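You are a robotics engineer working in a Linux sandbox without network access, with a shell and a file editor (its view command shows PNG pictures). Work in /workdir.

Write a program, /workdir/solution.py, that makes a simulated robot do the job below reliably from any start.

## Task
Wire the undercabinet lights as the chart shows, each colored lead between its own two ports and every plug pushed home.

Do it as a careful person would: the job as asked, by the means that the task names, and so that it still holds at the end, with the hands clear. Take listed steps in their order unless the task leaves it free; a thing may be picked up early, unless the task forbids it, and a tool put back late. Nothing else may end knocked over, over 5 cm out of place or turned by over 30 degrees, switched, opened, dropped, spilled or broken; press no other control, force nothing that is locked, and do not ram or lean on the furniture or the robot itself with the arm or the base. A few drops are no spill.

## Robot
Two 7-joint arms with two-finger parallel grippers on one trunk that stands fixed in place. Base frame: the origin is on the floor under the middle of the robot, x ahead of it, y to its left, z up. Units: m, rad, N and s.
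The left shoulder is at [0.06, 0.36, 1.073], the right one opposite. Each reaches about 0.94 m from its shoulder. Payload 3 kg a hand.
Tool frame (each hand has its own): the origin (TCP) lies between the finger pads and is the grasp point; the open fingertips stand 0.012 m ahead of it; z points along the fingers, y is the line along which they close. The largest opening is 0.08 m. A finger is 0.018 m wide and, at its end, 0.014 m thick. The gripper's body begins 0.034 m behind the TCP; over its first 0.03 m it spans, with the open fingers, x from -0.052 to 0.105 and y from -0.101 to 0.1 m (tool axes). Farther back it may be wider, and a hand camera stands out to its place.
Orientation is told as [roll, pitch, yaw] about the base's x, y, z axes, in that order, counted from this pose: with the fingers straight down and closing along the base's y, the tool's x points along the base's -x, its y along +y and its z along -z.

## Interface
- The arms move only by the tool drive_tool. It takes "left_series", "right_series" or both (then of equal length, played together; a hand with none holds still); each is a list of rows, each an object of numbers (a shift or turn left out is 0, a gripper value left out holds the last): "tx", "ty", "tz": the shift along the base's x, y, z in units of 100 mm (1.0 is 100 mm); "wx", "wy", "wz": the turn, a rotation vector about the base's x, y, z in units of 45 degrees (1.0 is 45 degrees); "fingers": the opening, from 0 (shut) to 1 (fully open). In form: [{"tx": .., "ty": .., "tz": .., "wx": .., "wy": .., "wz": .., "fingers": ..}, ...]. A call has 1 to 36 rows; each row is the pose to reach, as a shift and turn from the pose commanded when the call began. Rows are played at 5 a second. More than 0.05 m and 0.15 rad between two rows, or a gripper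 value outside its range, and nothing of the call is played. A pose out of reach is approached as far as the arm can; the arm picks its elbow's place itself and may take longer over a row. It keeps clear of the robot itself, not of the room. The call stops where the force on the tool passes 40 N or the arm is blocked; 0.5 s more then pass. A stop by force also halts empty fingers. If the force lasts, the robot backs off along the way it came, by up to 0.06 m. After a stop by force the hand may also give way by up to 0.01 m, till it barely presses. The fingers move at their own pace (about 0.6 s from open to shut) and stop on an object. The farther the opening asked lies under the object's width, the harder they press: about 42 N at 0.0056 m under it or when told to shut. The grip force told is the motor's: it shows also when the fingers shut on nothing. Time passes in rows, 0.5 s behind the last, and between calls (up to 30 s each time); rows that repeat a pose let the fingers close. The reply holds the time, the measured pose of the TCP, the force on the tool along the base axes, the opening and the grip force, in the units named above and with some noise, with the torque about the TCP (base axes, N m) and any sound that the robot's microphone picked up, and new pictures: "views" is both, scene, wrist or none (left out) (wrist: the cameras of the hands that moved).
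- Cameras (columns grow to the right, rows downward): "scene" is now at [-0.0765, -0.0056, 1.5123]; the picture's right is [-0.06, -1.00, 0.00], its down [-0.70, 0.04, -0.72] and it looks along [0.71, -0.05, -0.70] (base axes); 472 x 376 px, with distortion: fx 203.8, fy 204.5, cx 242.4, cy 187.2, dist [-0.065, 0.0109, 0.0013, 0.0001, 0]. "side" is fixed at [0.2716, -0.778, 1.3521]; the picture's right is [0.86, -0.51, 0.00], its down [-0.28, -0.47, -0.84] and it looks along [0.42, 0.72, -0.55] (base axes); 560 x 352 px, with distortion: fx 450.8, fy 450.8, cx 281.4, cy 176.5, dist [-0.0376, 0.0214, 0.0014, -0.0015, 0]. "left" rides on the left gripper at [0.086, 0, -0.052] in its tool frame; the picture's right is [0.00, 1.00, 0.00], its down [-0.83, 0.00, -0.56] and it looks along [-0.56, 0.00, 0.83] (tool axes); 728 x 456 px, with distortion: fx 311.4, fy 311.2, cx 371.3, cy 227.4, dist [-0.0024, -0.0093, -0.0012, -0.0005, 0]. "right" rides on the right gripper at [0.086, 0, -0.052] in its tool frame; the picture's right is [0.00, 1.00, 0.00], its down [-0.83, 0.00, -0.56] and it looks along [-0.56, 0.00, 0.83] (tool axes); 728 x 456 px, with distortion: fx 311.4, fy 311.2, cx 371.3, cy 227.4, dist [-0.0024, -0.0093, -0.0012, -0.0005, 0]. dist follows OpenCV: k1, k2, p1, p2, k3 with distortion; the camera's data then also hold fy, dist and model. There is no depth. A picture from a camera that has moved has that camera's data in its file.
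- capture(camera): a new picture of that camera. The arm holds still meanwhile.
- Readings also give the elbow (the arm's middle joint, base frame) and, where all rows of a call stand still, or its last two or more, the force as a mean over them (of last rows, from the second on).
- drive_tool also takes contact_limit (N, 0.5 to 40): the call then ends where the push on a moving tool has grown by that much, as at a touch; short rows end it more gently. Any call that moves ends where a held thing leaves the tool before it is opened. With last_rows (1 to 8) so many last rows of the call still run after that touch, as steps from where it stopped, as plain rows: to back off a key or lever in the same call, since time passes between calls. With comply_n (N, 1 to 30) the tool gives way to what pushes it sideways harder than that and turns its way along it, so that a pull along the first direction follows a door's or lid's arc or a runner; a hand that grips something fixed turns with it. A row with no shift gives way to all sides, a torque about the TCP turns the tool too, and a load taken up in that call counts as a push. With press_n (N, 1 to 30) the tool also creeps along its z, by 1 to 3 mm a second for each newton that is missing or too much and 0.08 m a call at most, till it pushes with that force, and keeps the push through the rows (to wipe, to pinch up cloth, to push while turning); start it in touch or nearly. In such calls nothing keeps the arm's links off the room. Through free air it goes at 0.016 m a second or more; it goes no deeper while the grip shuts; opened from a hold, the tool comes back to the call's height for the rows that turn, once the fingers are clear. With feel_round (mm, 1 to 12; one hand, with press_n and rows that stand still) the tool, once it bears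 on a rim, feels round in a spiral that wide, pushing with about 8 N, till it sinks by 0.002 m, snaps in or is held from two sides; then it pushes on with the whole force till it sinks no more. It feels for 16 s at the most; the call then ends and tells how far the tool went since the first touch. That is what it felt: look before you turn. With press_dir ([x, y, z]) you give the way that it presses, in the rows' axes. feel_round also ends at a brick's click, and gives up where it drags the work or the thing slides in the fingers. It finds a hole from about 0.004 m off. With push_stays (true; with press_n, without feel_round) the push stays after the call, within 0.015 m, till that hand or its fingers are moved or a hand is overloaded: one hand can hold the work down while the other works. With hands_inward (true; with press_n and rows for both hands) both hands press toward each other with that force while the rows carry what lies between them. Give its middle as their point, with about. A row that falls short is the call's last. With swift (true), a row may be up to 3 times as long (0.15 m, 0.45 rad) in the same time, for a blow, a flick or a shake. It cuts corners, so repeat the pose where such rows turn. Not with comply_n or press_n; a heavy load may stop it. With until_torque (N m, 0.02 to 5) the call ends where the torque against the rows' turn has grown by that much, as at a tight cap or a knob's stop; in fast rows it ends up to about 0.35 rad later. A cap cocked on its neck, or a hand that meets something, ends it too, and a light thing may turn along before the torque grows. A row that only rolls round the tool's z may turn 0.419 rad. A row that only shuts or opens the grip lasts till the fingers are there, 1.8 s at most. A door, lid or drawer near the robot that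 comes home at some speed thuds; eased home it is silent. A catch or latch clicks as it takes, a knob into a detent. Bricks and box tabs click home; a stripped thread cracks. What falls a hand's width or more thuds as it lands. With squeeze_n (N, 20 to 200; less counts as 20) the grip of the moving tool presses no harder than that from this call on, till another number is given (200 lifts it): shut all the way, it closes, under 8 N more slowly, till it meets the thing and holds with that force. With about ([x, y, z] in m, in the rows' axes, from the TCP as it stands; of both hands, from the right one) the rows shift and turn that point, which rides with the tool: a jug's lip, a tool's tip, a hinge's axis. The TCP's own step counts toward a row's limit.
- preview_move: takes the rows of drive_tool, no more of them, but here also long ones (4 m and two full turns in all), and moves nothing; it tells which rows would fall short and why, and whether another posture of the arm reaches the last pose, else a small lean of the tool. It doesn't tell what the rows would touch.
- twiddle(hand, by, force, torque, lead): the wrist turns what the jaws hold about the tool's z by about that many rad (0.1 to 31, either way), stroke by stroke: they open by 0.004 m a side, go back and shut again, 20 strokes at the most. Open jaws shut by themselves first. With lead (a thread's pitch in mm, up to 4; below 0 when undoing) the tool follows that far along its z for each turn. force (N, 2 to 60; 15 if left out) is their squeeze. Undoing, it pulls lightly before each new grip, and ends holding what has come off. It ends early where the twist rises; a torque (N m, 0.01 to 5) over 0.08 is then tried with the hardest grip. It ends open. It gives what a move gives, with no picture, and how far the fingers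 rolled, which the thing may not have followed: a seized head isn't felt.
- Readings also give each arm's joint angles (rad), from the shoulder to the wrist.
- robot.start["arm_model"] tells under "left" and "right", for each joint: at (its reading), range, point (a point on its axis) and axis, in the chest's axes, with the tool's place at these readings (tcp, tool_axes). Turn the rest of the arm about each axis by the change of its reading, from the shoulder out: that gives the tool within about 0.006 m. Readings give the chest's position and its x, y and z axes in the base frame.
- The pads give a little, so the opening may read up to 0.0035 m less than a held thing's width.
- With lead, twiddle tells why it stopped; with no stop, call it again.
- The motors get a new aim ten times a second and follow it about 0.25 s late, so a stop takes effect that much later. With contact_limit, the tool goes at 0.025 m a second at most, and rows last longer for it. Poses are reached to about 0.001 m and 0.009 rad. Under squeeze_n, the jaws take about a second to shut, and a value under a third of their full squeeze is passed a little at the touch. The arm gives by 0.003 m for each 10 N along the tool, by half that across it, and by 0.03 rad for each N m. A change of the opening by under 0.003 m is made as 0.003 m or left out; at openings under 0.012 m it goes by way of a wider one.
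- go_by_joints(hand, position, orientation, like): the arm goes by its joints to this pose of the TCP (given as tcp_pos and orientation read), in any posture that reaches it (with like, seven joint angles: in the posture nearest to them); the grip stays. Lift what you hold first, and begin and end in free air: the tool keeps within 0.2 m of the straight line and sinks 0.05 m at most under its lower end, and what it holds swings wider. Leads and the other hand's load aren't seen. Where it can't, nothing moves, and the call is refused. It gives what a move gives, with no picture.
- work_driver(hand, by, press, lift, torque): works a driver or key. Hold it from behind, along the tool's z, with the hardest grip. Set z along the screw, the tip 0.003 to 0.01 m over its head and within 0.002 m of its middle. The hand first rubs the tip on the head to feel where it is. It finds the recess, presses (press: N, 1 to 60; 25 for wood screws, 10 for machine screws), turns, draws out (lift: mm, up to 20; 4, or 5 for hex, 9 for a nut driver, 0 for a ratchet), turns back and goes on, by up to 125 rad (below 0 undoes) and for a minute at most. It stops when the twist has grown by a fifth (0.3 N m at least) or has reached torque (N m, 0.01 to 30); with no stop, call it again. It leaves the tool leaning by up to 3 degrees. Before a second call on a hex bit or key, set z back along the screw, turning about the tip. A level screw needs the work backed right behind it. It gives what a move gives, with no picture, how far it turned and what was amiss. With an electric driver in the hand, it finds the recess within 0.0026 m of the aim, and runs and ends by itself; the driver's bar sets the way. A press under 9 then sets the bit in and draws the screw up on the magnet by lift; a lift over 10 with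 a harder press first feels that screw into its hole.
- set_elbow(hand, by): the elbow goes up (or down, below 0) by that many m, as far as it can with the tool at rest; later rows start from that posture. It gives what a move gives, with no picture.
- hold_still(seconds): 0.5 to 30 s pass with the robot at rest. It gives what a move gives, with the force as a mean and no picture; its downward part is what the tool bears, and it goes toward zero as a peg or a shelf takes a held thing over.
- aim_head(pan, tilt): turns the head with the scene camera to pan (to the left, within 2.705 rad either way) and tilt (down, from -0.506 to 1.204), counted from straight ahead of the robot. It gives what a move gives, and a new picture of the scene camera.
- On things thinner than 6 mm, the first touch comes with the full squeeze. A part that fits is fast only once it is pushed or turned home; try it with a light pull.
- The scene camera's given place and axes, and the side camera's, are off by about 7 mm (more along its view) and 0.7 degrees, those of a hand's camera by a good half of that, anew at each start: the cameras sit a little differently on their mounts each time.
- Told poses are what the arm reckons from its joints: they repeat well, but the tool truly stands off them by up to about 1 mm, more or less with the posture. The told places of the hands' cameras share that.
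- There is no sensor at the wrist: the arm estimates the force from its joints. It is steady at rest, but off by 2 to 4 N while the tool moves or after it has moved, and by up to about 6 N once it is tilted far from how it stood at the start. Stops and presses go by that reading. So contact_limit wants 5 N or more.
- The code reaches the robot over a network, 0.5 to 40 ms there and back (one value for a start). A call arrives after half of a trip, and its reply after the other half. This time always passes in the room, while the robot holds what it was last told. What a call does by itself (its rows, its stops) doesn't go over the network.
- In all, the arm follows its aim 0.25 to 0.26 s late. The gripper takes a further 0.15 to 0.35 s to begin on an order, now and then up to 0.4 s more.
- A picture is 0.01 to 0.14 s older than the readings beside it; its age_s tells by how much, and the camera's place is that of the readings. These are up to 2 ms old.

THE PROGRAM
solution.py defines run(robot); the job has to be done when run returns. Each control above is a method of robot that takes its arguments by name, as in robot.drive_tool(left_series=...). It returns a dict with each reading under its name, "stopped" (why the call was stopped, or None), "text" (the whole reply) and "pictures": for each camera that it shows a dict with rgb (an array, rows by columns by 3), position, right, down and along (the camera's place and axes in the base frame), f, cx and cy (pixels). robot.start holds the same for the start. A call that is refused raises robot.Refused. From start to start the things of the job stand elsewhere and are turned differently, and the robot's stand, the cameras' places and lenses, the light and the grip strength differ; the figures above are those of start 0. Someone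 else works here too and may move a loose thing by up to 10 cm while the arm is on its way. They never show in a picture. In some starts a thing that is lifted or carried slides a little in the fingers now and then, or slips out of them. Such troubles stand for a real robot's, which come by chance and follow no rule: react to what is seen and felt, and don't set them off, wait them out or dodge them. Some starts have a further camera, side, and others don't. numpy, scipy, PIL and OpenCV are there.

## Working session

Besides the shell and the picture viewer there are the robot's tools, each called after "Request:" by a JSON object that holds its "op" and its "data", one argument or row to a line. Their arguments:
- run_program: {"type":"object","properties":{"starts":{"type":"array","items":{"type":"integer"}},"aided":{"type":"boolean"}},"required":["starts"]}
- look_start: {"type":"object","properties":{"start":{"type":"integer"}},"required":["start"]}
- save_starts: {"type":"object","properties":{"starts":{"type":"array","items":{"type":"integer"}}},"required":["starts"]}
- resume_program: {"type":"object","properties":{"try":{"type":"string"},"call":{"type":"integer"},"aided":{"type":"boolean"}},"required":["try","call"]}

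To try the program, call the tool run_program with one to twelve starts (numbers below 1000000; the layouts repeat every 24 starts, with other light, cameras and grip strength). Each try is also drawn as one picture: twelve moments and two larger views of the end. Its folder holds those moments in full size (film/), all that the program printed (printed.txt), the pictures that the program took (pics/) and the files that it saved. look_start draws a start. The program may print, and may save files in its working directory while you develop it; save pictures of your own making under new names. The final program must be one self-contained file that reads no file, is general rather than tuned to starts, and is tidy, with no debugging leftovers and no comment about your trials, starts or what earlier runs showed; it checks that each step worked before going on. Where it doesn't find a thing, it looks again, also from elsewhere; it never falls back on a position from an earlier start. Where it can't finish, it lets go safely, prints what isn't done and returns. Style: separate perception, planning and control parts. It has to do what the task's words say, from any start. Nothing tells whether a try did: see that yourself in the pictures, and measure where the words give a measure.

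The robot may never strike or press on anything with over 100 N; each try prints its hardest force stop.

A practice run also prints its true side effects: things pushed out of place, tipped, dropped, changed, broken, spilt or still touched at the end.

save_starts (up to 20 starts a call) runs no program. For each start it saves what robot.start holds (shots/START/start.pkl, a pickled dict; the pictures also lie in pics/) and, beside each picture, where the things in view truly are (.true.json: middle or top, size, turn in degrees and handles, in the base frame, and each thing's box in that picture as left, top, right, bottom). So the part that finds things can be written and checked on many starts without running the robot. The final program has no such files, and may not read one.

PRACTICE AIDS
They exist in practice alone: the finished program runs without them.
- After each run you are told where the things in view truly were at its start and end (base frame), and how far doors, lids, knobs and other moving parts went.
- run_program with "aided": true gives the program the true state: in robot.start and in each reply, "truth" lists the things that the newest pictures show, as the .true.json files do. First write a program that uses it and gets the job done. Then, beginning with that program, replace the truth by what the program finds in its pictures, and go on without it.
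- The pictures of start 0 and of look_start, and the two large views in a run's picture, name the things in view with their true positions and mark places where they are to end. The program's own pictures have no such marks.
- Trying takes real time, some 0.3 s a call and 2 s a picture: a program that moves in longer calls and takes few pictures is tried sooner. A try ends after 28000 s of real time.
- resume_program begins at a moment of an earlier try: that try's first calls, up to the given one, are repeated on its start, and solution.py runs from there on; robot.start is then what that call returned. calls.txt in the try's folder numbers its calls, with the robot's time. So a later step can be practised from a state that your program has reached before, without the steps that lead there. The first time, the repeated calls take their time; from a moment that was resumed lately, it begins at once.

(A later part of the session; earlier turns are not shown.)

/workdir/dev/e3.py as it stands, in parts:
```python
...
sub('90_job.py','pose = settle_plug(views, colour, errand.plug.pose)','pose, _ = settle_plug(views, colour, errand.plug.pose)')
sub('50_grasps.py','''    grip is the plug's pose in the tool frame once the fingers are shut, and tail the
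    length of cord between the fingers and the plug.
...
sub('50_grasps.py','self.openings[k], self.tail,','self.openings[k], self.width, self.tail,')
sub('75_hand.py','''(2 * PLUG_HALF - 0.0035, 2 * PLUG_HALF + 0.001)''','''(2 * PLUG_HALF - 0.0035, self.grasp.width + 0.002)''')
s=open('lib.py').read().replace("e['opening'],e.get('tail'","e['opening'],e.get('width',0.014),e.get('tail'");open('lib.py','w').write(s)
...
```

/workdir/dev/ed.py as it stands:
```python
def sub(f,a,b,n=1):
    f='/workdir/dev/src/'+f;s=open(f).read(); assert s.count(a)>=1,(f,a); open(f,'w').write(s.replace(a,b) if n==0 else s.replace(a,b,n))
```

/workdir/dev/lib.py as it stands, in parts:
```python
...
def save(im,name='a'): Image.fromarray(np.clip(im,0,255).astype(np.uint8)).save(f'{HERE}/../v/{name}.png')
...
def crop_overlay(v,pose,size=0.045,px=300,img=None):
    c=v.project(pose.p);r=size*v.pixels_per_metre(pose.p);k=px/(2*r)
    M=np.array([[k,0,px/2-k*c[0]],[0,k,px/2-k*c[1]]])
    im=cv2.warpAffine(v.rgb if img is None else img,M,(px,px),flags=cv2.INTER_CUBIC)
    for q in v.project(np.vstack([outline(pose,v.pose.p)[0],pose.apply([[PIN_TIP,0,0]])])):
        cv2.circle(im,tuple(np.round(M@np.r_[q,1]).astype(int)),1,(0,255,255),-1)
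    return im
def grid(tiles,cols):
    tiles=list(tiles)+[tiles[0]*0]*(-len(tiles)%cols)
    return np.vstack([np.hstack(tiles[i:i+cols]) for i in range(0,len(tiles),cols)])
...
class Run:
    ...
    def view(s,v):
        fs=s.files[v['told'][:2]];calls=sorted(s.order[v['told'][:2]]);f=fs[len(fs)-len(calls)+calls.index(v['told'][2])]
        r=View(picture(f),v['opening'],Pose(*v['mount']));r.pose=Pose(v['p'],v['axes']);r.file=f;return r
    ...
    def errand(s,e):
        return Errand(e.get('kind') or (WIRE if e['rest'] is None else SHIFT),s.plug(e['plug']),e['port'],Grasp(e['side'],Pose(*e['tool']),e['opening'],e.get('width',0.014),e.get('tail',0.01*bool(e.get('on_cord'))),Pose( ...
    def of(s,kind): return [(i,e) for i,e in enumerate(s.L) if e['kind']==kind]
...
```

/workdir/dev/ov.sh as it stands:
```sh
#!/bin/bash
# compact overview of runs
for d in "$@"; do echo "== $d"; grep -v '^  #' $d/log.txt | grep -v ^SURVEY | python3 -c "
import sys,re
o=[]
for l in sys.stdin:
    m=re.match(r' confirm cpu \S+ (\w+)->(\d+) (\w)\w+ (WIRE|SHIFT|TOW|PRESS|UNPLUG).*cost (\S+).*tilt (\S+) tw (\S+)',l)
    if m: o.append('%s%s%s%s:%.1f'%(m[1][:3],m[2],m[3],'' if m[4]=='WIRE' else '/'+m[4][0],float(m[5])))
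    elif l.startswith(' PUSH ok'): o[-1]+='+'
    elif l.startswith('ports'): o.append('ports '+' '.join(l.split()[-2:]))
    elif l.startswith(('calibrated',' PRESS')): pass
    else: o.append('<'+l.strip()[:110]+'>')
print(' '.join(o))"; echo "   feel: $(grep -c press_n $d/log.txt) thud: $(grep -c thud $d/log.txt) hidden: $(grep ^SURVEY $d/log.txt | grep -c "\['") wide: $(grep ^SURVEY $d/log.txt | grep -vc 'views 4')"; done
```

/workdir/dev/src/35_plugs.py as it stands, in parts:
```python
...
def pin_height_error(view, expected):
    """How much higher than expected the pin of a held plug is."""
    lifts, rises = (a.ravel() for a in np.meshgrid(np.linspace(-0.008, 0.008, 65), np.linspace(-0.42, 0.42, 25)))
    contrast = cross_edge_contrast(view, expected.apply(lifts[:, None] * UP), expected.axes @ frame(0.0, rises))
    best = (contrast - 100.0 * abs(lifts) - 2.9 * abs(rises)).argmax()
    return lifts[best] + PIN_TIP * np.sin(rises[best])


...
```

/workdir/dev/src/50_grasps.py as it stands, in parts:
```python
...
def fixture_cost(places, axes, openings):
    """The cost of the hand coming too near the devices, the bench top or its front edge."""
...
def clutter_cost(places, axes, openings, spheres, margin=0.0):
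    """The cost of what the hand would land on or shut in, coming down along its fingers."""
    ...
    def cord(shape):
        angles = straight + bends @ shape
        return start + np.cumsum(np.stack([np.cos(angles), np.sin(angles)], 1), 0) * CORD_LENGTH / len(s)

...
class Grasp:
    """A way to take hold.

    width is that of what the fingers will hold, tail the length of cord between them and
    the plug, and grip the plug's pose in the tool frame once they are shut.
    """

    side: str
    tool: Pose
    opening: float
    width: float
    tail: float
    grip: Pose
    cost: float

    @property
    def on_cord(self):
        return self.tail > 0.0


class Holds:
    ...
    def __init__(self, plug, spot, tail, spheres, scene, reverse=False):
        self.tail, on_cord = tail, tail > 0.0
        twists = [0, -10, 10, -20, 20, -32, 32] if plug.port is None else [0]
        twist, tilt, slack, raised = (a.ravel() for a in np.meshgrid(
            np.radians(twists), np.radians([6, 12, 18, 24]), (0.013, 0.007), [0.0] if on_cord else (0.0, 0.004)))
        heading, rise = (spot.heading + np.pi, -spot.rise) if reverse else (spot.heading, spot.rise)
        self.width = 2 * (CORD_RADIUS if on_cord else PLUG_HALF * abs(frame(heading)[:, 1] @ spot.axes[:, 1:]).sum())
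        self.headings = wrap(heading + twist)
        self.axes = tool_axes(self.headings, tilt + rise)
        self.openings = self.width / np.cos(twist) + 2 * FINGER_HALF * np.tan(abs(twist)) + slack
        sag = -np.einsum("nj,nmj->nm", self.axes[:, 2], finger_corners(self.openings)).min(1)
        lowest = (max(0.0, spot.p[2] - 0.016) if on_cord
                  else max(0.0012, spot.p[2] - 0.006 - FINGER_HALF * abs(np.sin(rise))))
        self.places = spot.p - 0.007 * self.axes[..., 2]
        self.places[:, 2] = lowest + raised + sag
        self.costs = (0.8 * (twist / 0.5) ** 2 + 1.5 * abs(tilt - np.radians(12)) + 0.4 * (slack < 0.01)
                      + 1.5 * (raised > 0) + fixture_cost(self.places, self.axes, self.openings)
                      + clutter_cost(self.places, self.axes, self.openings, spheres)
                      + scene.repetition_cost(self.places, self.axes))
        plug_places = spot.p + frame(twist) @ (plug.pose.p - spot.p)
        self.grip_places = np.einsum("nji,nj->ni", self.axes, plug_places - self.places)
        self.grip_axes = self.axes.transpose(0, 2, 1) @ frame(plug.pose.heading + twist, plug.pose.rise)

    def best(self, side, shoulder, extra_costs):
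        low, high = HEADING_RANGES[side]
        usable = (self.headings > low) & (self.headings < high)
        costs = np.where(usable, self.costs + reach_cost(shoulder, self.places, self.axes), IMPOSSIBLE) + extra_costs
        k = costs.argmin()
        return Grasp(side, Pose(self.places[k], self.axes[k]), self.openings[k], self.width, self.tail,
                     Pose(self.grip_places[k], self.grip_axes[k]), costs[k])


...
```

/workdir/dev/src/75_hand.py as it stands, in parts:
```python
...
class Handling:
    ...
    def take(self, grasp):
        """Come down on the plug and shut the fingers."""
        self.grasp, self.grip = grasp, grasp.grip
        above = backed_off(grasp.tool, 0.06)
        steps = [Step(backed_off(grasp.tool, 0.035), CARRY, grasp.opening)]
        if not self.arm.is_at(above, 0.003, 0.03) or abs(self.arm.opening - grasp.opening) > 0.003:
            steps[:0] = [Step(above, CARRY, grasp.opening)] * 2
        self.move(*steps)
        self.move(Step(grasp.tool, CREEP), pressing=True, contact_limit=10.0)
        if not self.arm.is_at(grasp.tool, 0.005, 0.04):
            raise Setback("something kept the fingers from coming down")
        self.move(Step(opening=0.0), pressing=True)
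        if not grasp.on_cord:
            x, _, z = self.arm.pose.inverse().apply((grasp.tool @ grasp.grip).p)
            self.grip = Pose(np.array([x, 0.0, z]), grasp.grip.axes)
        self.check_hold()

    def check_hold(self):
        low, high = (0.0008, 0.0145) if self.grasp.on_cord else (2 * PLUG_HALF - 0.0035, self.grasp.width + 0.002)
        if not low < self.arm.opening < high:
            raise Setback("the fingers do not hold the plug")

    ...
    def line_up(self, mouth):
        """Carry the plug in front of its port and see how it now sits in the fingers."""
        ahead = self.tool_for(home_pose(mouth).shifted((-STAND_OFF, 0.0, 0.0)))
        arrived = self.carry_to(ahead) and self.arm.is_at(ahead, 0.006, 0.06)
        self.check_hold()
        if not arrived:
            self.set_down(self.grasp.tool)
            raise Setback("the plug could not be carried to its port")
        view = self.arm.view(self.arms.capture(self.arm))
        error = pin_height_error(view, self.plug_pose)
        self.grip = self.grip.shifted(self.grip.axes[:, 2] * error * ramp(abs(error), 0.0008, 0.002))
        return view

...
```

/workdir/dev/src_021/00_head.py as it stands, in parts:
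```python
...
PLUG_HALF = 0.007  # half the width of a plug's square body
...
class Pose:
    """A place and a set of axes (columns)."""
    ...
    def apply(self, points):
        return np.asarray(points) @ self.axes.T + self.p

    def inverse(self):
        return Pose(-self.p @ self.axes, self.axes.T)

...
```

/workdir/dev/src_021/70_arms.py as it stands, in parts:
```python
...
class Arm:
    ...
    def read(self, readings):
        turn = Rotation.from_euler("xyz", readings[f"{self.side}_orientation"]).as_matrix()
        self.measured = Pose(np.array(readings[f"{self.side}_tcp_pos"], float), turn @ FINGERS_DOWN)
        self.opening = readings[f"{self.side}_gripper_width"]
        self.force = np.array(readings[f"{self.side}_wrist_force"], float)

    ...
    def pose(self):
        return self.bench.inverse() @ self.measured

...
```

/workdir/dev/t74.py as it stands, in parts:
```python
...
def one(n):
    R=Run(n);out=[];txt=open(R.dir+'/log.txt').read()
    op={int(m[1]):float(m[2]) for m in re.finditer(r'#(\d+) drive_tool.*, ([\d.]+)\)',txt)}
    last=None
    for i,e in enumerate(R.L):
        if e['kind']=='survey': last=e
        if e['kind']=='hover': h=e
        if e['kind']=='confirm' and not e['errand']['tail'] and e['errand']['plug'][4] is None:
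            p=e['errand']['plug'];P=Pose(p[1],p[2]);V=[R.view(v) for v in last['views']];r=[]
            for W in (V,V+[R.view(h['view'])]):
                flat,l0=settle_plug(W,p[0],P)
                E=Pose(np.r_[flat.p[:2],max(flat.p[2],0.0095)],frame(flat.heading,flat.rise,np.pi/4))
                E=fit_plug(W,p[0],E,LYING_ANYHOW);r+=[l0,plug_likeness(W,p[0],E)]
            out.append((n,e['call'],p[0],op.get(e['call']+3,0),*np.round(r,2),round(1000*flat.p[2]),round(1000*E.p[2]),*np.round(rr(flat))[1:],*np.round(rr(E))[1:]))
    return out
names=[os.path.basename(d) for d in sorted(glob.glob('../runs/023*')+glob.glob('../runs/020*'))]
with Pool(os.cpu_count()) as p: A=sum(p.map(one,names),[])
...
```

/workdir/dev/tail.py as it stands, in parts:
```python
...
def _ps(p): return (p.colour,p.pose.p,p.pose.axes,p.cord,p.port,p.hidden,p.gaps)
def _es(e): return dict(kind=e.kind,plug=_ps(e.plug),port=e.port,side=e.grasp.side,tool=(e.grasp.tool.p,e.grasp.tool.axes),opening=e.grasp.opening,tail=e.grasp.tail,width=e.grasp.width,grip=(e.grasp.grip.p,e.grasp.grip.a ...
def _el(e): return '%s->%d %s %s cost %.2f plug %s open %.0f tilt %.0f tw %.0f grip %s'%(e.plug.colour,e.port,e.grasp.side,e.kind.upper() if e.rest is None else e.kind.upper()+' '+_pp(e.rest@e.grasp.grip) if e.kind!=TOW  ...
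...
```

```bash
cd /workdir/dev; sed -i "s#glob.glob('../runs/020\*')#glob.glob('../runs/018*')#" t74.py; time OMP_NUM_THREADS=1 python t74.py | head -70
```

```text
355
018_start3003 24 black 0.0133 0.8 0.85 0.84 0.85 7 7 0.0 44.0
018_start3003 37 blue 0.0133 0.88 0.89 0.9 0.88 7 6 -0.0 50.0
018_start3003 48 black 0.013 0.79 0.85 0.79 0.85 7 6 0.0 41.0
018_start3003 61 red 0.013 0.88 0.87 0.91 0.88 7 5 0.0 29.0
018_start3003 87 white 0.0133 0.72 0.74 0.79 0.77 7 7 -0.0 49.0
018_start3003 100 blue 0.013 0.79 0.83 0.82 0.83 7 6 0.0 43.0
018_start3003 126 green 0.0133 0.8 0.78 0.84 0.77 7 7 0.0 42.0
018_start3005 24 yellow 0.013 0.89 0.9 0.92 0.87 7 6 0.0 38.0
018_start3005 48 green 0.0132 0.81 0.79 0.86 0.81 7 6 -0.0 40.0
018_start3005 148 black 0.013 0.7 0.75 0.74 0.78 7 4 0.0 37.0
018_start3005 173 blue 0.0132 0.85 0.85 0.85 0.83 7 6 -0.0 47.0
018_start3005 186 blue 0.0132 0.87 0.84 0.9 0.87 7 6 -0.0 49.0
018_start3005 211 black 0.0132 0.75 0.82 0.78 0.82 7 6 0.0 37.0
018_start3005 224 white 0.0132 0.82 0.82 0.84 0.84 10 11 -4.0 47.0
018_start3006 24 yellow 0.0131 0.89 0.9 0.92 0.88 7 7 0.0 34.0
018_start3006 111 black 0.0131 0.74 0.77 0.79 0.79 7 5 0.0 40.0
018_start3006 137 black 0.0131 0.79 0.81 0.82 0.84 7 6 0.0 38.0
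018_start3006 150 green 0.0131 0.85 0.88 0.88 0.86 7 6 -0.0 45.0
018_start3006 187 blue 0.0131 0.88 0.9 0.9 0.89 7 6 -0.0 43.0
018_start3006 200 blue 0.0133 0.8 0.83 0.81 0.82 7 7 0.0 45.0
018_start3007 37 green 0.0132 0.88 0.88 0.89 0.86 7 5 -0.0 48.0
018_start3007 87 blue 0.0132 0.85 0.86 0.88 0.86 7 7 0.0 45.0
018_start3007 113 yellow 0.013 0.88 0.88 0.9 0.87 7 6 0.0 45.0
018_start3007 164 black 0.013 0.71 0.73 0.7 0.71 7 6 -0.0 50.0
018_start3007 188 black 0.0132 0.75 0.74 0.74 0.74 6 7 -1.0 45.0
018_start3007 201 blue 0.0132 0.84 0.91 0.87 0.91 7 7 0.0 39.0
018_start3008 37 white 0.0131 0.74 0.77 0.81 0.78 7 7 0.0 46.0
018_start3008 64 yellow 0.0133 0.84 0.86 0.87 0.84 7 7 0.0 40.0
018_start3008 114 black 0.0131 0.73 0.76 0.77 0.8 7 5 0.0 40.0
018_start3008 127 blue 0.0131 0.79 0.82 0.82 0.82 7 6 0.0 42.0
018_start3008 165 black 0.0133 0.59 0.7 0.69 0.7 7 6 0.0 46.0
018_start3008 191 green 0.0131 0.84 0.79 0.88 0.86 7 4 0.0 40.0
018_start3010 24 white 0.0133 0.73 0.76 0.81 0.79 7 9 0.0 48.0
018_start3010 50 green 0.0133 0.85 0.86 0.88 0.86 7 6 -0.0 50.0
018_start3010 89 yellow 0.0133 0.66 0.72 0.79 0.78 7 6 -0.0 47.0
018_start3010 100 black 0.0133 0.83 0.81 0.85 0.82 7 7 0.0 37.0
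018_start3010 113 black 0.0133 0.73 0.68 0.75 0.68 7 6 -0.0 48.0
018_start3010 126 blue 0.0133 0.86 0.84 0.87 0.82 7 7 -0.0 46.0
018_start3010 168 yellow 0.0133 0.82 0.77 0.88 0.79 7 6 0.0 46.0
018_start3010 205 red 0.0139 0.84 0.72 0.82 0.78 10 12 -5.0 52.0
018_start3010 223 red 0.0136 0.88 0.84 0.9 0.88 14 14 3.0 35.0
018_start3011 50 black 0.0133 0.6 0.57 0.69 0.68 7 6 0.0 43.0
018_start3011 63 red 0.0133 0.78 0.73 0.83 0.78 7 6 -0.0 57.0
018_start3011 76 yellow 0.0133 0.86 0.87 0.9 0.85 7 6 0.0 47.0
018_start3011 100 green 0.0133 0.84 0.88 0.87 0.85 7 6 -0.0 41.0
018_start3011 128 blue 0.0131 0.86 0.88 0.88 0.87 7 7 0.0 47.0
018_start3011 141 blue 0.0133 0.86 0.83 0.88 0.85 7 6 0.0 48.0
018_start3011 154 yellow 0.0131 0.89 0.85 0.92 0.82 7 5 0.0 39.0
018_start3013 24 white 0.0131 0.83 0.8 0.88 0.81 7 6 -0.0 44.0
018_start3013 37 black 0.0131 0.8 0.84 0.83 0.86 7 5 0.0 35.0
018_start3013 50 black 0.0134 0.75 0.81 0.79 0.82 7 5 0.0 40.0
018_start3013 74 blue 0.0131 0.87 0.84 0.89 0.85 7 6 0.0 44.0
018_start3013 111 green 0.0131 0.87 0.88 0.9 0.9 7 5 -0.0 52.0
018_start3013 124 green 0.0131 0.83 0.73 0.82 0.78 7 4 0.0 42.0
018_start3013 137 red 0.0131 0.77 0.76 0.8 0.8 7 8 0.0 43.0
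018_start3013 219 white 0.0134 0.75 0.71 0.79 0.71 10 10 -4.0 50.0
018_start3014 50 black 0.0133 0.74 0.78 0.79 0.79 7 5 0.0 45.0
018_start3014 63 black 0.0133 0.76 0.77 0.79 0.81 7 5 0.0 40.0
018_start3014 76 green 0.0133 0.59 0.63 0.61 0.66 7 7 -0.0 45.0
018_start3014 114 blue 0.0133 0.85 0.82 0.88 0.83 7 7 -0.0 42.0
018_start3014 138 blue 0.0132 0.84 0.83 0.86 0.81 7 6 -0.0 45.0
018_start3014 151 yellow 0.0133 0.9 0.88 0.9 0.85 7 7 0.0 40.0
018_start3014 201 red 0.0133 0.88 0.87 0.9 0.85 7 8 0.0 37.0
018_start3016 24 green 0.0133 0.85 0.87 0.89 0.86 7 6 -0.0 40.0
018_start3016 37 black 0.0133 0.75 0.71 0.79 0.75 7 6 -0.0 42.0
018_start3016 50 blue 0.0133 0.85 0.88 0.86 0.88 7 7 0.0 41.0
018_start3016 87 black 0.0139 0.89 0.8 0.82 0.81 12 12 -2.0 31.0
018_start3016 115 red 0.0133 0.87 0.84 0.9 0.85 7 6 0.0 35.0
018_start3016 128 white 0.0133 0.71 0.66 0.79 0.72 7 7 0.0 52.0
real	0m38.260s
user	1m9.805s
sys	0m1.950s
```

```bash
cd /workdir/dev; cat > t75.py <<'E'
from lib import *
import re
t=[]
for d in sorted(glob.glob('../runs/%s*'%sys.argv[1])):
    n=os.path.basename(d);R=Run(n);txt=open(R.dir+'/log.txt').read()
    op={int(m[1]):float(m[2]) for m in re.finditer(r'#(\d+) drive_tool.*, ([\d.]+)\)',txt)}
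    prev=True
    for i,e in R.of('push'):
        l=R.L[i-1];assert l['kind']=='line'
        if not e['ok'] or e['call']-l['call']>2:
            v=R.view(l['view']);tk=R.L[i-2];T=Pose(*l['tool']);P0=T@Pose(*tk['grip']);P1=T@Pose(*l['grip'])
            im=crop_overlay(v,P0,0.035,330)[::-1,::-1].copy()
            cv2.putText(im,'%s %d %s'%(n[-4:],l['call'],'ok' if e['ok'] else 'FAIL'),(5,20),0,0.6,(255,255,255),1)
            cv2.putText(im,'w%.1f dz%.1f'%(1000*op.get(l['call']-1,0),1000*(P1.p[2]-P0.p[2])),(5,320),0,0.6,(255,255,255),1);t.append(im)
save(grid(t,5))
E
python t75.py 023; grep -A14 'confirm.*yellow->3 left WIRE cost 0.3' ../runs/023_start5018/log.txt | cut -c1-330 | sed -n 1,16p
```

```text
 confirm cpu 0.2 yellow->3 left WIRE cost 0.32 plug [-146.7, 186.5, 7.0] h-63 r-0 open 27 tilt 12 tw 0 grip [-1.8, 0.0, 8.4]
  #225 drive_tool t 510.4 [('l', 3)]  ([0.6498, 0.2226, 0.7903], [-2.0, -0.0, 2.0], 0.0281)  
  #226 drive_tool t 512.3 [('l', 7)] {'contact_limit': 10.0} ([0.6528, 0.2158, 0.7557], [-1.0, -1.0, 3.0], 0.0278)  
  #227 drive_tool t 513.6 [('l', 1)]  ([0.6528, 0.2158, 0.7558], [-1.0, -1.0, 3.0], 0.0131)  
  #228 drive_tool t 521.6 [('l', 11)] {'contact_limit': 14.0} ([0.7461, 0.1927, 0.7833], [-2.0, -0.0, 1.0], 0.0131)  
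  #229 capture t 521.6 [] {'camera': 'left'}  
  #230 drive_tool t 524.0 [('l', 9)] {'contact_limit': 12.0} ([0.7753, 0.1946, 0.7846], [-1.0, 2.0, 3.0], 0.0131) stopped in row 9 (left hand): the force on the tool changed by as much as was asked; the commanded pose now lies on the row's line, as far along as the tool got 
  #231 drive_tool t 525.8 [('l', 6)] {'contact_limit': 33.0} ([0.7817, 0.1942, 0.7839], [-8.0, 3.0, 4.0], 0.0131) stopped in row 6 (left hand): the force on the tool changed by as much as was asked; the commanded pose now lies on the row's line, as far along as the tool got 
 PRESS [-16.7, 167.8, 35.1] h0 r-0 [-8.0, 3.0, 4.0]
  #232 drive_tool t 533.4 [('l', 2)] {'press_n': 20.0, 'feel_round': 7.0, 'press_dir': [0.9999934825087415, -0.0036103933358414856, 0.0]} ([0.7818, 0.1941, 0.7839], [-2.0, -1.0, -0.0], 0.0131) stopped in row 2 (left hand): it sank and bears again, or is held from two sides; the commanded pose is now the measured one 
  #233 drive_tool t 534.6 [('l', 3)] {'contact_limit': 40.0} ([0.7822, 0.1942, 0.7836], [-5.0, 1.0, 1.0], 0.0131) stopped in row 3 (left hand): the force on the tool passed its limit at 49 N (the readings are from after the stop); the commanded pose is now the measured one 
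 PUSH FAILED [-16.3, 167.8, 34.7] h0 r-1
  #234 drive_tool t 536.0 [('l', 4)] {'contact_limit': 33.0} ([0.7671, 0.1946, 0.7827], [-1.0, -0.0, 2.0], 0.0131)  
  #235 drive_tool t 543.2 [('l', 6)] {'contact_limit': 14.0} ([0.6737, 0.1984, 0.7669], [-2.0, 1.0, 2.0], 0.0131)  
  #236 drive_tool t 544.3 [('l', 3)] {'contact_limit': 8.0} ([0.6737, 0.1982, 0.7555], [-2.0, 1.0, 2.0], 0.0131)  
--
```

View /workdir/v/a.png

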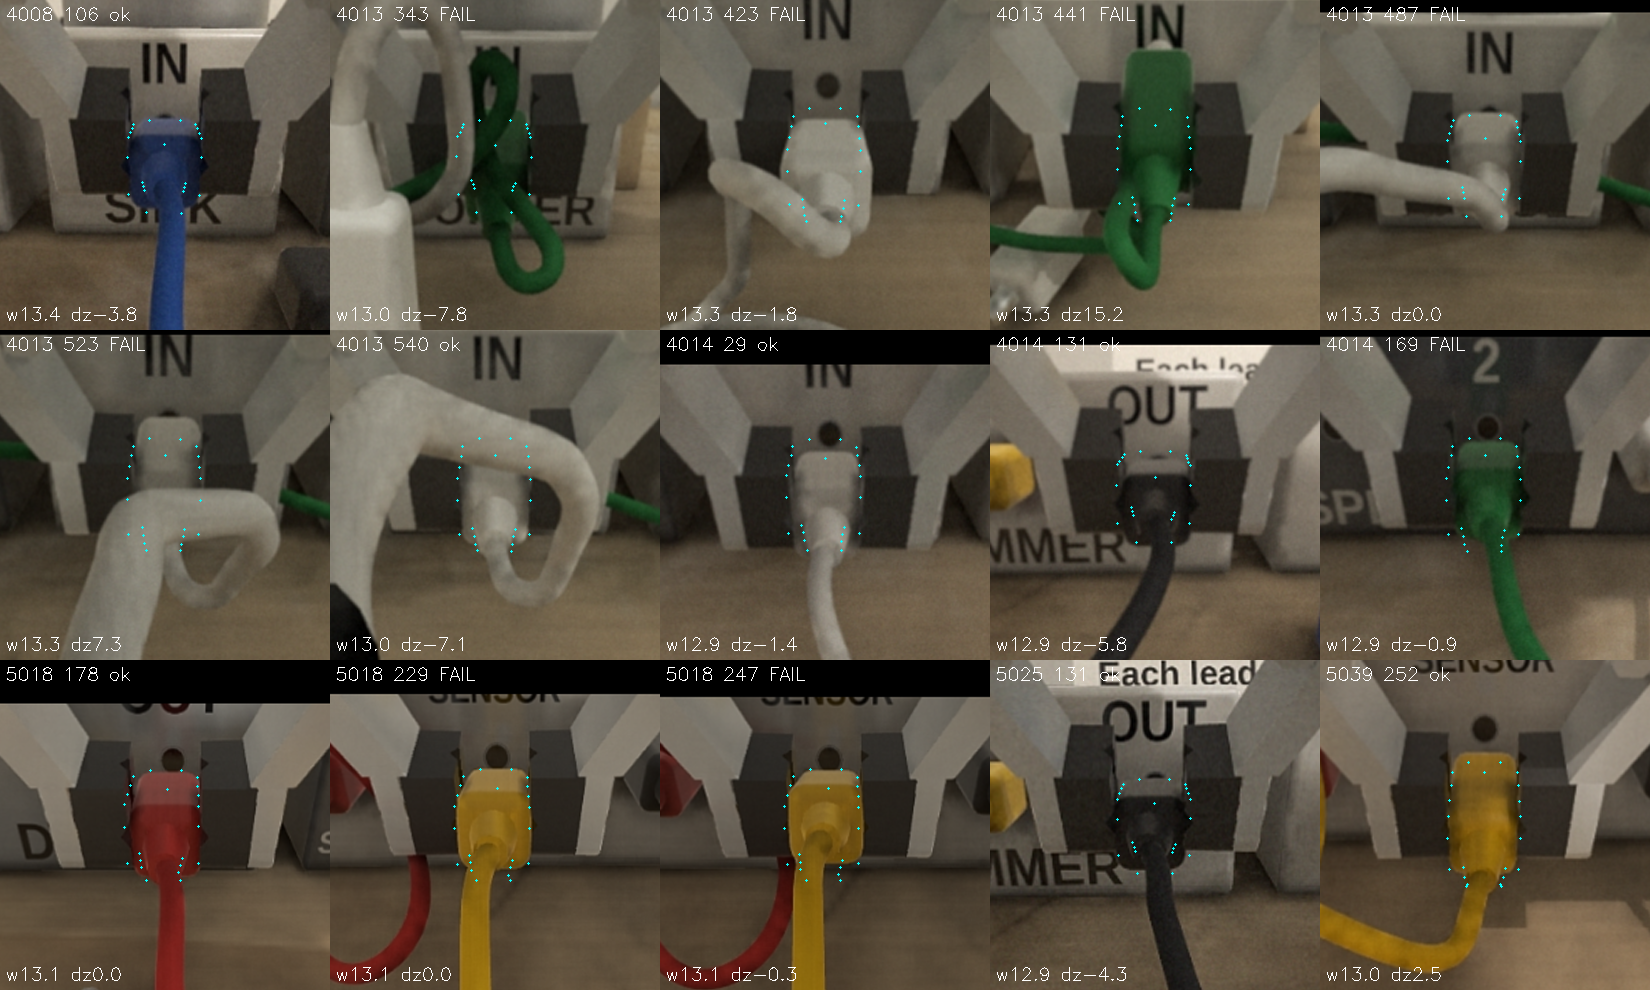

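```bash
cd /workdir/dev; cp -r src src_023; grep -n "\.width\|width" src/*.py | grep -v "gripper_width\|BENCH_HALF" ; cat > e4.py <<'E'
from ed import sub
sub('50_grasps.py','''    width is that of what the fingers will hold, tail the length of cord between them and
    the plug, and grip the plug's pose in the tool frame once they are shut.
    """

    side: str
    tool: Pose
    opening: float
    width: float
''','''    widths are the least and most that the shut fingers may read, tail is the length of cord
    between them and the plug, and grip the plug's pose in the tool frame once they are shut.
    """

    side: str
    tool: Pose
    opening: float
    widths: tuple
''')
sub('50_grasps.py','''        self.costs = (0.8 * (twist / 0.5) ** 2 + 1.5 * abs(tilt - np.radians(12)) + 0.4 * (slack < 0.01)
                      + 1.5 * (raised > 0) + fixture_cost(self.places, self.axes, self.openings)
                      + clutter_cost(self.places, self.axes, self.openings, spheres)
''','''        self.clutter = clutter_cost(self.places, self.axes, self.openings, spheres)
        self.costs = (0.8 * (twist / 0.5) ** 2 + 1.5 * abs(tilt - np.radians(12)) + 0.4 * (slack < 0.01)
                      + 1.5 * (raised > 0) + fixture_cost(self.places, self.axes, self.openings) + self.clutter
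''')
sub('50_grasps.py','''    def best(self, side, shoulder, extra_costs):''','''    def widths(self, k):
        """A plug may lie on an edge and so be held across its corners, but not together with a cord."""
        if self.tail > 0.0:
            return 0.0008, 0.0145
        return 2 * PLUG_HALF - 0.0035, self.width + 0.002 if self.clutter[k] > 3.0 else PLUG_DIAGONAL

    def best(self, side, shoulder, extra_costs):''')
sub('50_grasps.py','self.openings[k], self.width, self.tail,','self.openings[k], self.widths(k), self.tail,')
sub('75_hand.py','''            x, _, z = self.arm.pose.inverse().apply((grasp.tool @ grasp.grip).p)
''','''            centre = (grasp.tool @ grasp.grip).p
            x, _, z = self.arm.pose.inverse().apply(np.r_[centre[:2], max(centre[2], self.arm.opening / 2)])
''')
sub('75_hand.py','''        low, high = (0.0008, 0.0145) if self.grasp.on_cord else (2 * PLUG_HALF - 0.0035, self.grasp.width + 0.002)
''','''        low, high = self.grasp.widths
''')
sub('75_hand.py','''        error = pin_height_error(view, self.plug_pose)
''','''        held_square = self.arm.opening < 2 * PLUG_HALF + 0.002
        error = pin_height_error(view, self.plug_pose) if held_square else 0.0
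''')
E
python e4.py; grep -n "PLUG_HALF =" -B6 -A8 src/00_head.py; cat src/70_arms.py
```

```text
src/00_head.py:29:PLUG_HALF = 0.007  # half the width of a plug's square body
src/20_bench.py:158:    height, width = darkness.shape
src/20_bench.py:159:    across = np.arange(width)[::-1 if view.pose.axes[1, 0] > 0 else 1]
src/30_colour.py:8:    height, width = view.clear.shape
src/30_colour.py:9:    rays = view.rays(np.stack(np.meshgrid(np.arange(0, width, 2), np.arange(0, height, 2)), -1))
src/30_colour.py:12:    return cv2.resize(inside.astype(np.float32), (width, height)) * view.clear
src/35_plugs.py:176:def trace_cord(views, colour, pose, length=0.55 * CORD_LENGTH, step=0.005, width=70):
src/35_plugs.py:193:        order = np.argsort(-total)[:6 * width]
src/35_plugs.py:195:        keep = order[np.sort(np.unique(cells, axis=0, return_index=True)[1])[:width]]
src/50_grasps.py:154:    width is that of what the fingers will hold, tail the length of cord between them and
src/50_grasps.py:161:    width: float
src/50_grasps.py:180:        self.width = 2 * (CORD_RADIUS if on_cord else PLUG_HALF * abs(frame(heading)[:, 1] @ spot.axes[:, 1:]).sum())
src/50_grasps.py:183:        self.openings = self.width / np.cos(twist) + 2 * FINGER_HALF * np.tan(abs(twist)) + slack
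src/50_grasps.py:202:        return Grasp(side, Pose(self.places[k], self.axes[k]), self.openings[k], self.width, self.tail,
src/75_hand.py:77:        low, high = (0.0008, 0.0145) if self.grasp.on_cord else (2 * PLUG_HALF - 0.0035, self.grasp.width + 0.002)
23-# Sizes of the parts (m) and plain geometry
24-# --------------------------------------------------------------------------------------
25-
26-COLOURS = ("red", "yellow", "green", "blue", "black", "white")
27-SIDES = ("left", "right")
28-
29:PLUG_HALF = 0.007  # half the width of a plug's square body
30-PLUG_FRONT = 0.014  # this and the next three: along the plug's axis, from its middle
31-PLUG_REAR = -0.012
32-PIN_TIP = 0.024
33-SLEEVE_END = -0.024
34-CORD_RADIUS = 0.0023
35-CORD_LENGTH = 0.315
36-HOLE_RADIUS = 0.0032
37-DEVICE_TOP = 0.074
# --------------------------------------------------------------------------------------
# Control: moving the arms
# --------------------------------------------------------------------------------------

FULL_OPENING = 0.08
ROWS_PER_SECOND = 5
TRAVEL, CARRY, CREEP = 0.24, 0.16, 0.025  # speeds in m/s


@dataclass(frozen=True, eq=False)
class Step:
    """Go straight to a tool pose (None: stay), with the fingers set to this opening."""

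    pose: Pose | None = None
    speed: float = TRAVEL
    opening: float | None = None


class Arm:
    """One arm: its readings, its commanded pose, and its own reckoning of camera and bench."""

    def __init__(self, side, readings):
        self.side = side
        self.sign = 1.0 if side == "left" else -1.0
        self.bench = SAME_PLACE
        self.mount = SAME_PLACE
        self.read(readings)
        self.aim = self.measured

    def read(self, readings):
        turn = Rotation.from_euler("xyz", readings[f"{self.side}_orientation"]).as_matrix()
        self.measured = Pose(np.array(readings[f"{self.side}_tcp_pos"], float), turn @ FINGERS_DOWN)
        self.opening = readings[f"{self.side}_gripper_width"]
        self.force = np.array(readings[f"{self.side}_wrist_force"], float)

    @property
    def pose(self):
        return self.bench.inverse() @ self.measured

    @property
    def shoulder(self):
        return self.bench.inverse().apply(SHOULDERS[self.side])

    def is_at(self, pose, distance, angle):
        return (np.linalg.norm(pose.p - self.pose.p) < distance
                and np.linalg.norm(turn_between(pose.axes, self.pose.axes)) < angle)

    def view(self, picture, opening=None):
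        return View(picture, self.opening if opening is None else opening, self.mount, self.bench.inverse())

    def within_reach(self, pose):
        """The pose, drawn toward the shoulder as far as the arm's length asks."""
        lack = max(0.02 - spare_reach(self.shoulder, pose.p, pose.axes), 0.0)
        return pose.shifted(1.2 * lack * unit((self.shoulder - pose.p) * (1.0, 1.0, 0.0)))

    def waypoints(self, steps):
        """One pose (base frame) and opening for each row."""
        points, start = [], self.aim
        for step in steps:
            end = start if step.pose is None else self.bench @ step.pose
            shift, turn = end.p - start.p, turn_between(start.axes, end.axes)
            count = int(np.ceil(max(np.linalg.norm(shift) * ROWS_PER_SECOND / step.speed,
                                    np.linalg.norm(turn) / 0.145, 1.0)))
            points += [(Pose(start.p + share * shift, Rotation.from_rotvec(share * turn).as_matrix() @ start.axes),
                        step.opening) for share in np.arange(1, count + 1) / count]
            start = end
        return points

    def row(self, pose, opening):
        values = np.r_[(pose.p - self.aim.p) / 0.1, turn_between(self.aim.axes, pose.axes) / (np.pi / 4)]
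        row = dict(zip(("tx", "ty", "tz", "wx", "wy", "wz"), values.tolist()))
        return row if opening is None else {**row, "fingers": float(ramp(opening, 0.0, FULL_OPENING))}


class Arms:
    """Both arms, driven together."""

    def __init__(self, robot):
        self.robot = robot
        self.by_side = {side: Arm(side, robot.start) for side in SIDES}

    def __iter__(self):
        return iter(self.by_side.values())

    def other(self, arm):
        return next(other for other in self if other is not arm)

    def move(self, plans, pressing=False, look=False, **options):
        """Play each arm's steps and return the last reply; a stop ends the move."""
        paths = {arm: arm.waypoints(steps) for arm, steps in plans.items()}
        length = max(map(len, paths.values()))
        for first in range(0, length, 36):
            rows = range(first, min(first + 36, length))
            pieces = {arm: [path[min(k, len(path) - 1)] for k in rows] for arm, path in paths.items()}
            series = {f"{arm.side}_series": [arm.row(*point) for point in piece] for arm, piece in pieces.items()}
            views = {"views": "wrist"} if look and rows.stop == length else {}
            reply = self.robot.drive_tool(**series, **views, **options)
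            for arm in self:
                arm.read(reply)
            for arm, piece in pieces.items():
                arm.aim = piece[-1][0]
                strayed = not pressing and not arm.is_at(arm.bench.inverse() @ arm.aim, 0.0016, 0.025)
                if reply["stopped"] or strayed or "press_n" in options:
                    arm.aim = arm.measured
            if reply["stopped"]:
                break
        return reply

    def photograph(self, plans):
        """Move, come to rest, and return a picture from each hand that was given steps."""
        reply = self.move({arm: steps + [Step()] for arm, steps in plans.items()}, look=True)
        pictures = reply.get("pictures") or {}
        return {arm: pictures.get(arm.side) or self.capture(arm) for arm in plans}

    def capture(self, arm):
        """A picture from a hand at rest; its next rows then count from where it truly came to stand."""
        arm.aim = arm.measured
        return self.robot.capture(camera=arm.side)["pictures"][arm.side]


def touch_bench(arms, places):
    """Touch the bench top lightly at a place for each arm, and return how high each found it."""

    def fingertips_at(arm, height, speed):
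        return [Step(Pose(places[arm] + (height + FINGERTIP) * UP, FINGERS_DOWN), speed, 0.0)]

    tops = {}
    for height in (0.07, 0.03):
        arms.move({arm: fingertips_at(arm, height, TRAVEL) for arm in arms})
    for arm in arms:
        if not arms.move({arm: fingertips_at(arm, -0.02, 0.5 * CREEP)}, contact_limit=7.0)["stopped"]:
            arms.move({each: fingertips_at(each, 0.1, CARRY) for each in arms})
            raise Trouble("the bench top is not where it seemed to be")
        tops[arm] = arm.pose.p[2] - FINGERTIP
        arms.move({arm: fingertips_at(arm, 0.07, CARRY)})
    return tops
```

```bash
cd /workdir/dev; python - <<'E'
from ed import sub
sub('00_head.py','''PLUG_FRONT = 0.014  #''','''PLUG_DIAGONAL = 2 * np.sqrt(2) * PLUG_HALF
PLUG_FRONT = 0.014  #''')
E
sed -i "s/width=e.grasp.width,/widths=e.grasp.widths,/" tail.py; sed -i "s/e.get('width',0.014)/e.get('widths',(0.01,0.016))/" lib.py; cat mkresume.py; cat build.sh; cat resume.py | cut -c1-300; grep -n "^SURVEY 15" -B3 -A4 ../runs/023_start4013/log.txt | cut -c1-160
```

```text
from lib import *
# mkresume.py run:survey ... -> resume.py (appended to the dev build)
D=[]
for a in sys.argv[1:]:
    name,k=a.split(':');R=Run(name.replace('_','_start'));e=R.of('survey')[int(k)][1];s=R.of('setup')[0][1]
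    D.append(dict(t=e['t'],ports=s['ports'].tolist(),chart=list(s['chart']),arms={k:[x.tolist() for x in v] for k,v in s['arms'].items()},filled=sorted(e['filled'])))
    print(a,'call',e['call'],'t',e['t'],[l.strip()[:60] for l in open(R.dir+'/calls.txt') if l.split() and l.split()[0].rstrip(':.')==str(e['call'])])
open('resume.py','w').write('_D=%r\n'%D+'''
_d=[None]
def _pc(j):
    d=_d[0]=min(_D,key=lambda d:abs(d['t']-j.arms.robot.start['time_s']));_log('RESUME',d['t'],j.arms.robot.start['time_s'])
    for a in j.arms:
        v=list(map(np.array,d['arms'][a.side]));a.mount=Pose(*v[:2]);a.bench=Pose(*v[2:])
    return np.array(d['ports']),d['chart']
Setup.__init__=lambda j,arms:setattr(j,'arms',arms)
Setup.ports_and_chart=_pc;_wrap(Setup,'ports_and_chart',_a_ports)
_wrap(Wiring,'__init__',lambda r,t,j,*a:j.filled.update(_d[0]['filled']))
MOST_ERRANDS=12
''')
#!/bin/bash
cd /workdir
if [ "$1" = final ]; then cat dev/src/*.py > solution.py; else cat dev/src/*.py dev/tail.py $2 > solution.py; fi
python3 -m py_compile solution.py && wc -l solution.py; rm -rf __pycache__
_D=[{'t': 468.2, 'ports': [[0.0, 0.3294999999999031, 0.03450000000000002], [0.0, 0.2594999999999108, 0.03450000000000002], [0.0, 0.19449999999991796, 0.03450000000000002], [0.0, 0.14899999999992297, 0.03450000000000002], [0.0, 0.10399999999992793, 0.03450000000000002], [0.0, 0.02599999999993652, 0.0

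_d=[None]
def _pc(j):
    d=_d[0]=min(_D,key=lambda d:abs(d['t']-j.arms.robot.start['time_s']));_log('RESUME',d['t'],j.arms.robot.start['time_s'])
    for a in j.arms:
        v=list(map(np.array,d['arms'][a.side]));a.mount=Pose(*v[:2]);a.bench=Pose(*v[2:])
    return np.array(d['ports']),d['chart']
Setup.__init__=lambda j,arms:setattr(j,'arms',arms)
Setup.ports_and_chart=_pc;_wrap(Setup,'ports_and_chart',_a_ports)
_wrap(Wiring,'__init__',lambda r,t,j,*a:j.filled.update(_d[0]['filled']))
MOST_ERRANDS=12
263-  #207 drive_tool t 459.9 [('r', 4)] {'contact_limit': 14.0} ([0.6379, -0.1768, 0.8587], [-2.0, 0.0, -2.0], 0.0238)  
264-  #208 drive_tool t 462.0 [('l', 7), ('r', 7)] {'views': 'wrist'}  
265-  #209 drive_tool t 463.4 [('l', 4), ('r', 4)] {'views': 'wrist'}  
266:SURVEY 15 cpu 0.8 views 4 plugs 12  filled [0, 1, 2, 3, 4, 5, 6, 7, 9, 10, 11] green->8 right WIRE cost 0.94 plug [-104.7, -232.5, 8.5] h-2 r-6 open 22 tilt
267-  #210 drive_tool t 465.6 [('l', 5), ('r', 5)]   
268-  #211 capture t 465.6 [] {'camera': 'right'}  
269- confirm cpu 0.2 green->8 right WIRE cost 1.18 plug [-105.1, -232.5, 9.3] h-3 r-6 open 23 tilt 12 tw 0 grip [-5.0, 0.0, 6.9]
270-  #212 drive_tool t 466.7 [('r', 1)]  ([0.6848, -0.1865, 0.7913], [-2.0, 1.0, -2.0], 0.0217)  
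```

```bash
cd /workdir/dev; python mkresume.py 023_4013:15 && ./build.sh dev dev/resume.py
```

```text
023_4013:15 call 209 t 463.4 ['209 463.4 s drive_tool']
2024 solution.py
```

Request:
{"op": "resume_program", "data": {
  "try": "023_start4013",
  "call": 209
}}

```text
start 4013: the program ran to its end; ended at 501 s after 18 calls; force stops 0; side effects: none; picture: runs/024_start4013/film.png
truly, at the start (base frame, m): yellow lead middle [0.55, 0.417, 0.742]; yellow plug middle [0.648, 0.404, 0.747], turned -113.0 degrees; yellow plug middle [0.626, 0.353, 0.747], turned -113.0 degrees; red lead middle [0.6, 0.262, 0.743]; red plug middle [0.692, 0.296, 0.747], turned -85.0 degrees; red plug middle [0.697, 0.241, 0.747], turned -88.0 degrees; blue lead middle [0.639, 0.168, 0.743]; blue plug middle [0.736, 0.145, 0.747], turned -120.0 degrees; blue plug middle [0.708, 0.097, 0.747], turned -120.0 degrees; black lead middle [0.633, -0.04, 0.743]; black plug middle [0.724, 0.001, 0.747], turned -82.0 degrees; black plug middle [0.732, -0.054, 0.747], turned -82.0 degrees; white lead middle [0.628, -0.206, 0.744]; white plug middle [0.71, -0.147, 0.747], turned -73.0 degrees; white plug middle [0.725, -0.201, 0.748], turned -69.0 degrees; green lead middle [0.65, -0.295, 0.745]
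truly, at the end (base frame, m): yellow lead middle [0.693, 0.25, 0.759]; yellow plug middle [0.786, 0.305, 0.775], turned -90.0 degrees; yellow plug middle [0.786, 0.195, 0.775], turned -90.0 degrees; red lead middle [0.694, 0.306, 0.757]; red plug middle [0.786, 0.375, 0.775], turned -90.0 degrees; red plug middle [0.786, 0.24, 0.775], turned -90.0 degrees; blue lead middle [0.694, 0.024, 0.759]; blue plug middle [0.786, 0.072, 0.775], turned -90.0 degrees; blue plug middle [0.786, -0.049, 0.775], turned -91.0 degrees; black lead middle [0.704, 0.048, 0.762]; black plug middle [0.786, 0.149, 0.775], turned -89.0 degrees; black plug middle [0.786, -0.004, 0.775], turned -90.0 degrees; white lead middle [0.715, -0.136, 0.76]; white plug middle [0.786, -0.139, 0.775], turned -90.0 degrees; white plug middle [0.785, -0.213, 0.775], turned -93.0 degrees; green lead middle [0.716, -0.196, 0.772]
All plugs are home.
```

```bash
cd /workdir/dev; ./ov.sh ../runs/024*; ./build.sh final; cd ..; awk 'length>120{print FILENAME": "FNR}' solution.py; python - <<'E'
import ast,re,collections
s=open('solution.py').read();t=ast.parse(s)
names=collections.Counter(re.findall(r'[A-Za-z_]\w*',s))
for n in ast.walk(t):
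    d=[]
    if isinstance(n,(ast.FunctionDef,ast.ClassDef)): d=[n.name]
    elif isinstance(n,ast.Name) and isinstance(n.ctx,ast.Store): d=[n.id]
    elif isinstance(n,ast.Attribute) and isinstance(n.ctx,ast.Store): d=[n.attr]
    elif isinstance(n,ast.alias): d=[n.asname or n.name]
    elif isinstance(n,ast.arg): d=[n.arg]
    for x in d:
        if names[x]<2: print('unused',x)
for f in ast.walk(t):
    if isinstance(f,ast.FunctionDef):
        used={n.id for n in ast.walk(f) if isinstance(n,ast.Name) and isinstance(n.ctx,ast.Load)}
        for n in ast.walk(f):
            x=n.arg if isinstance(n,ast.arg) else n.id if isinstance(n,ast.Name) and isinstance(n.ctx,ast.Store) else None
            if x and x not in used and x not in('_','self'): print('local unused',f.name,x)
E
grep -n "open(\|pickle\|print(" solution.py; sed -n 1,112p solution.py
```

```text
== ../runs/024_start4013
<RESUME 463.4 463.4> ports 0.0345 ryrykbkbgwwg gre8r:0.8+ <INSPECT [0.3, 0.5, -0.8, 0.5, -1.0, 0.5, -5.0, 0.5, -3.5, -0.3, 1.0, -1.3]> <END 501.2>
   feel: 0 thud: 0 hidden: 0 wide: 0
1945 solution.py
unused __matmul__
unused __iter__
1939:        print(f"Nothing is wired: {trouble}.")
1944:        print(f"A move was refused: {refusal}")
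1945:    print(wiring.report())
"""Wire the undercabinet lights as the chart shows.

The two hand cameras calibrate themselves, find the bench, the row of ports and the
chart, and then survey the leads before every move.  A planner picks the next plug so
that wired leads cover loose plugs as little as possible; a plug that cannot be taken
where it lies is first moved to a free place.

Unless a name says otherwise, places are given in the bench frame: x into the ports
(zero at the devices' fronts), y to the left along the row, z up from the bench top.
"""
import itertools
from collections import Counter
from dataclasses import dataclass, replace
from functools import cache, cached_property

import cv2
import numpy as np
from scipy import ndimage
from scipy.optimize import least_squares
from scipy.spatial.transform import Rotation

# --------------------------------------------------------------------------------------
# Sizes of the parts (m) and plain geometry
# --------------------------------------------------------------------------------------

COLOURS = ("red", "yellow", "green", "blue", "black", "white")
SIDES = ("left", "right")

PLUG_HALF = 0.007  # half the width of a plug's square body
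PLUG_DIAGONAL = 2 * np.sqrt(2) * PLUG_HALF
PLUG_FRONT = 0.014  # this and the next three: along the plug's axis, from its middle
PLUG_REAR = -0.012
PIN_TIP = 0.024
SLEEVE_END = -0.024
CORD_RADIUS = 0.0023
CORD_LENGTH = 0.315
HOLE_RADIUS = 0.0032
DEVICE_TOP = 0.074
BENCH_DEPTH = 0.245  # from the devices to the front edge
BENCH_HALF_WIDTH = 0.55
PORT_BAND = np.array([0.02, 0.05])  # heights between which ports are looked for

UP = np.array([0.0, 0.0, 1.0])
FINGERS_DOWN = np.diag([-1.0, 1.0, -1.0])


class Trouble(Exception):
    """Something that the job needs could not be found or done."""


def unit(v):
    v = np.asarray(v, float)
    return v / np.maximum(np.linalg.norm(v, axis=-1, keepdims=True), 1e-12)


def wrap(angle):
    return (angle + np.pi) % (2 * np.pi) - np.pi


def frame(heading=0.0, rise=0.0, roll=0.0):
    """Axes whose x has this heading, rises by this angle and is rolled about itself."""
    angles = np.stack(np.broadcast_arrays(heading, np.negative(rise), roll), -1)
    return Rotation.from_euler("ZYX", angles).as_matrix()


def tool_axes(heading=0.0, tilt=0.0, roll=0.0):
    """Tool axes with the fingers down, leaning by tilt toward the heading."""
    return frame(heading, 0.0, roll) @ frame(0.0, tilt) @ FINGERS_DOWN


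def turn_between(start, end):
    return Rotation.from_matrix(end @ start.T).as_rotvec()


def path_length(points):
    return np.linalg.norm(np.diff(points, axis=-2), axis=-1).sum(-1)


def ramp(value, zero_at, one_at):
    return np.clip((value - zero_at) / (one_at - zero_at), 0.0, 1.0)


@dataclass(frozen=True, eq=False)
class Pose:
    """A place and a set of axes (columns)."""

    p: np.ndarray
    axes: np.ndarray

    def __matmul__(self, other):
        return Pose(self.apply(other.p), self.axes @ other.axes)

    def apply(self, points):
        return np.asarray(points) @ self.axes.T + self.p

    def inverse(self):
        return Pose(-self.p @ self.axes, self.axes.T)

    def shifted(self, shift):
        return Pose(self.p + shift, self.axes)

    @property
    def heading(self):
        return np.arctan2(self.axes[1, 0], self.axes[0, 0])

    @property
    def rise(self):
        return np.arcsin(self.axes[2, 0])


SAME_PLACE = Pose(np.zeros(3), np.eye(3))
```

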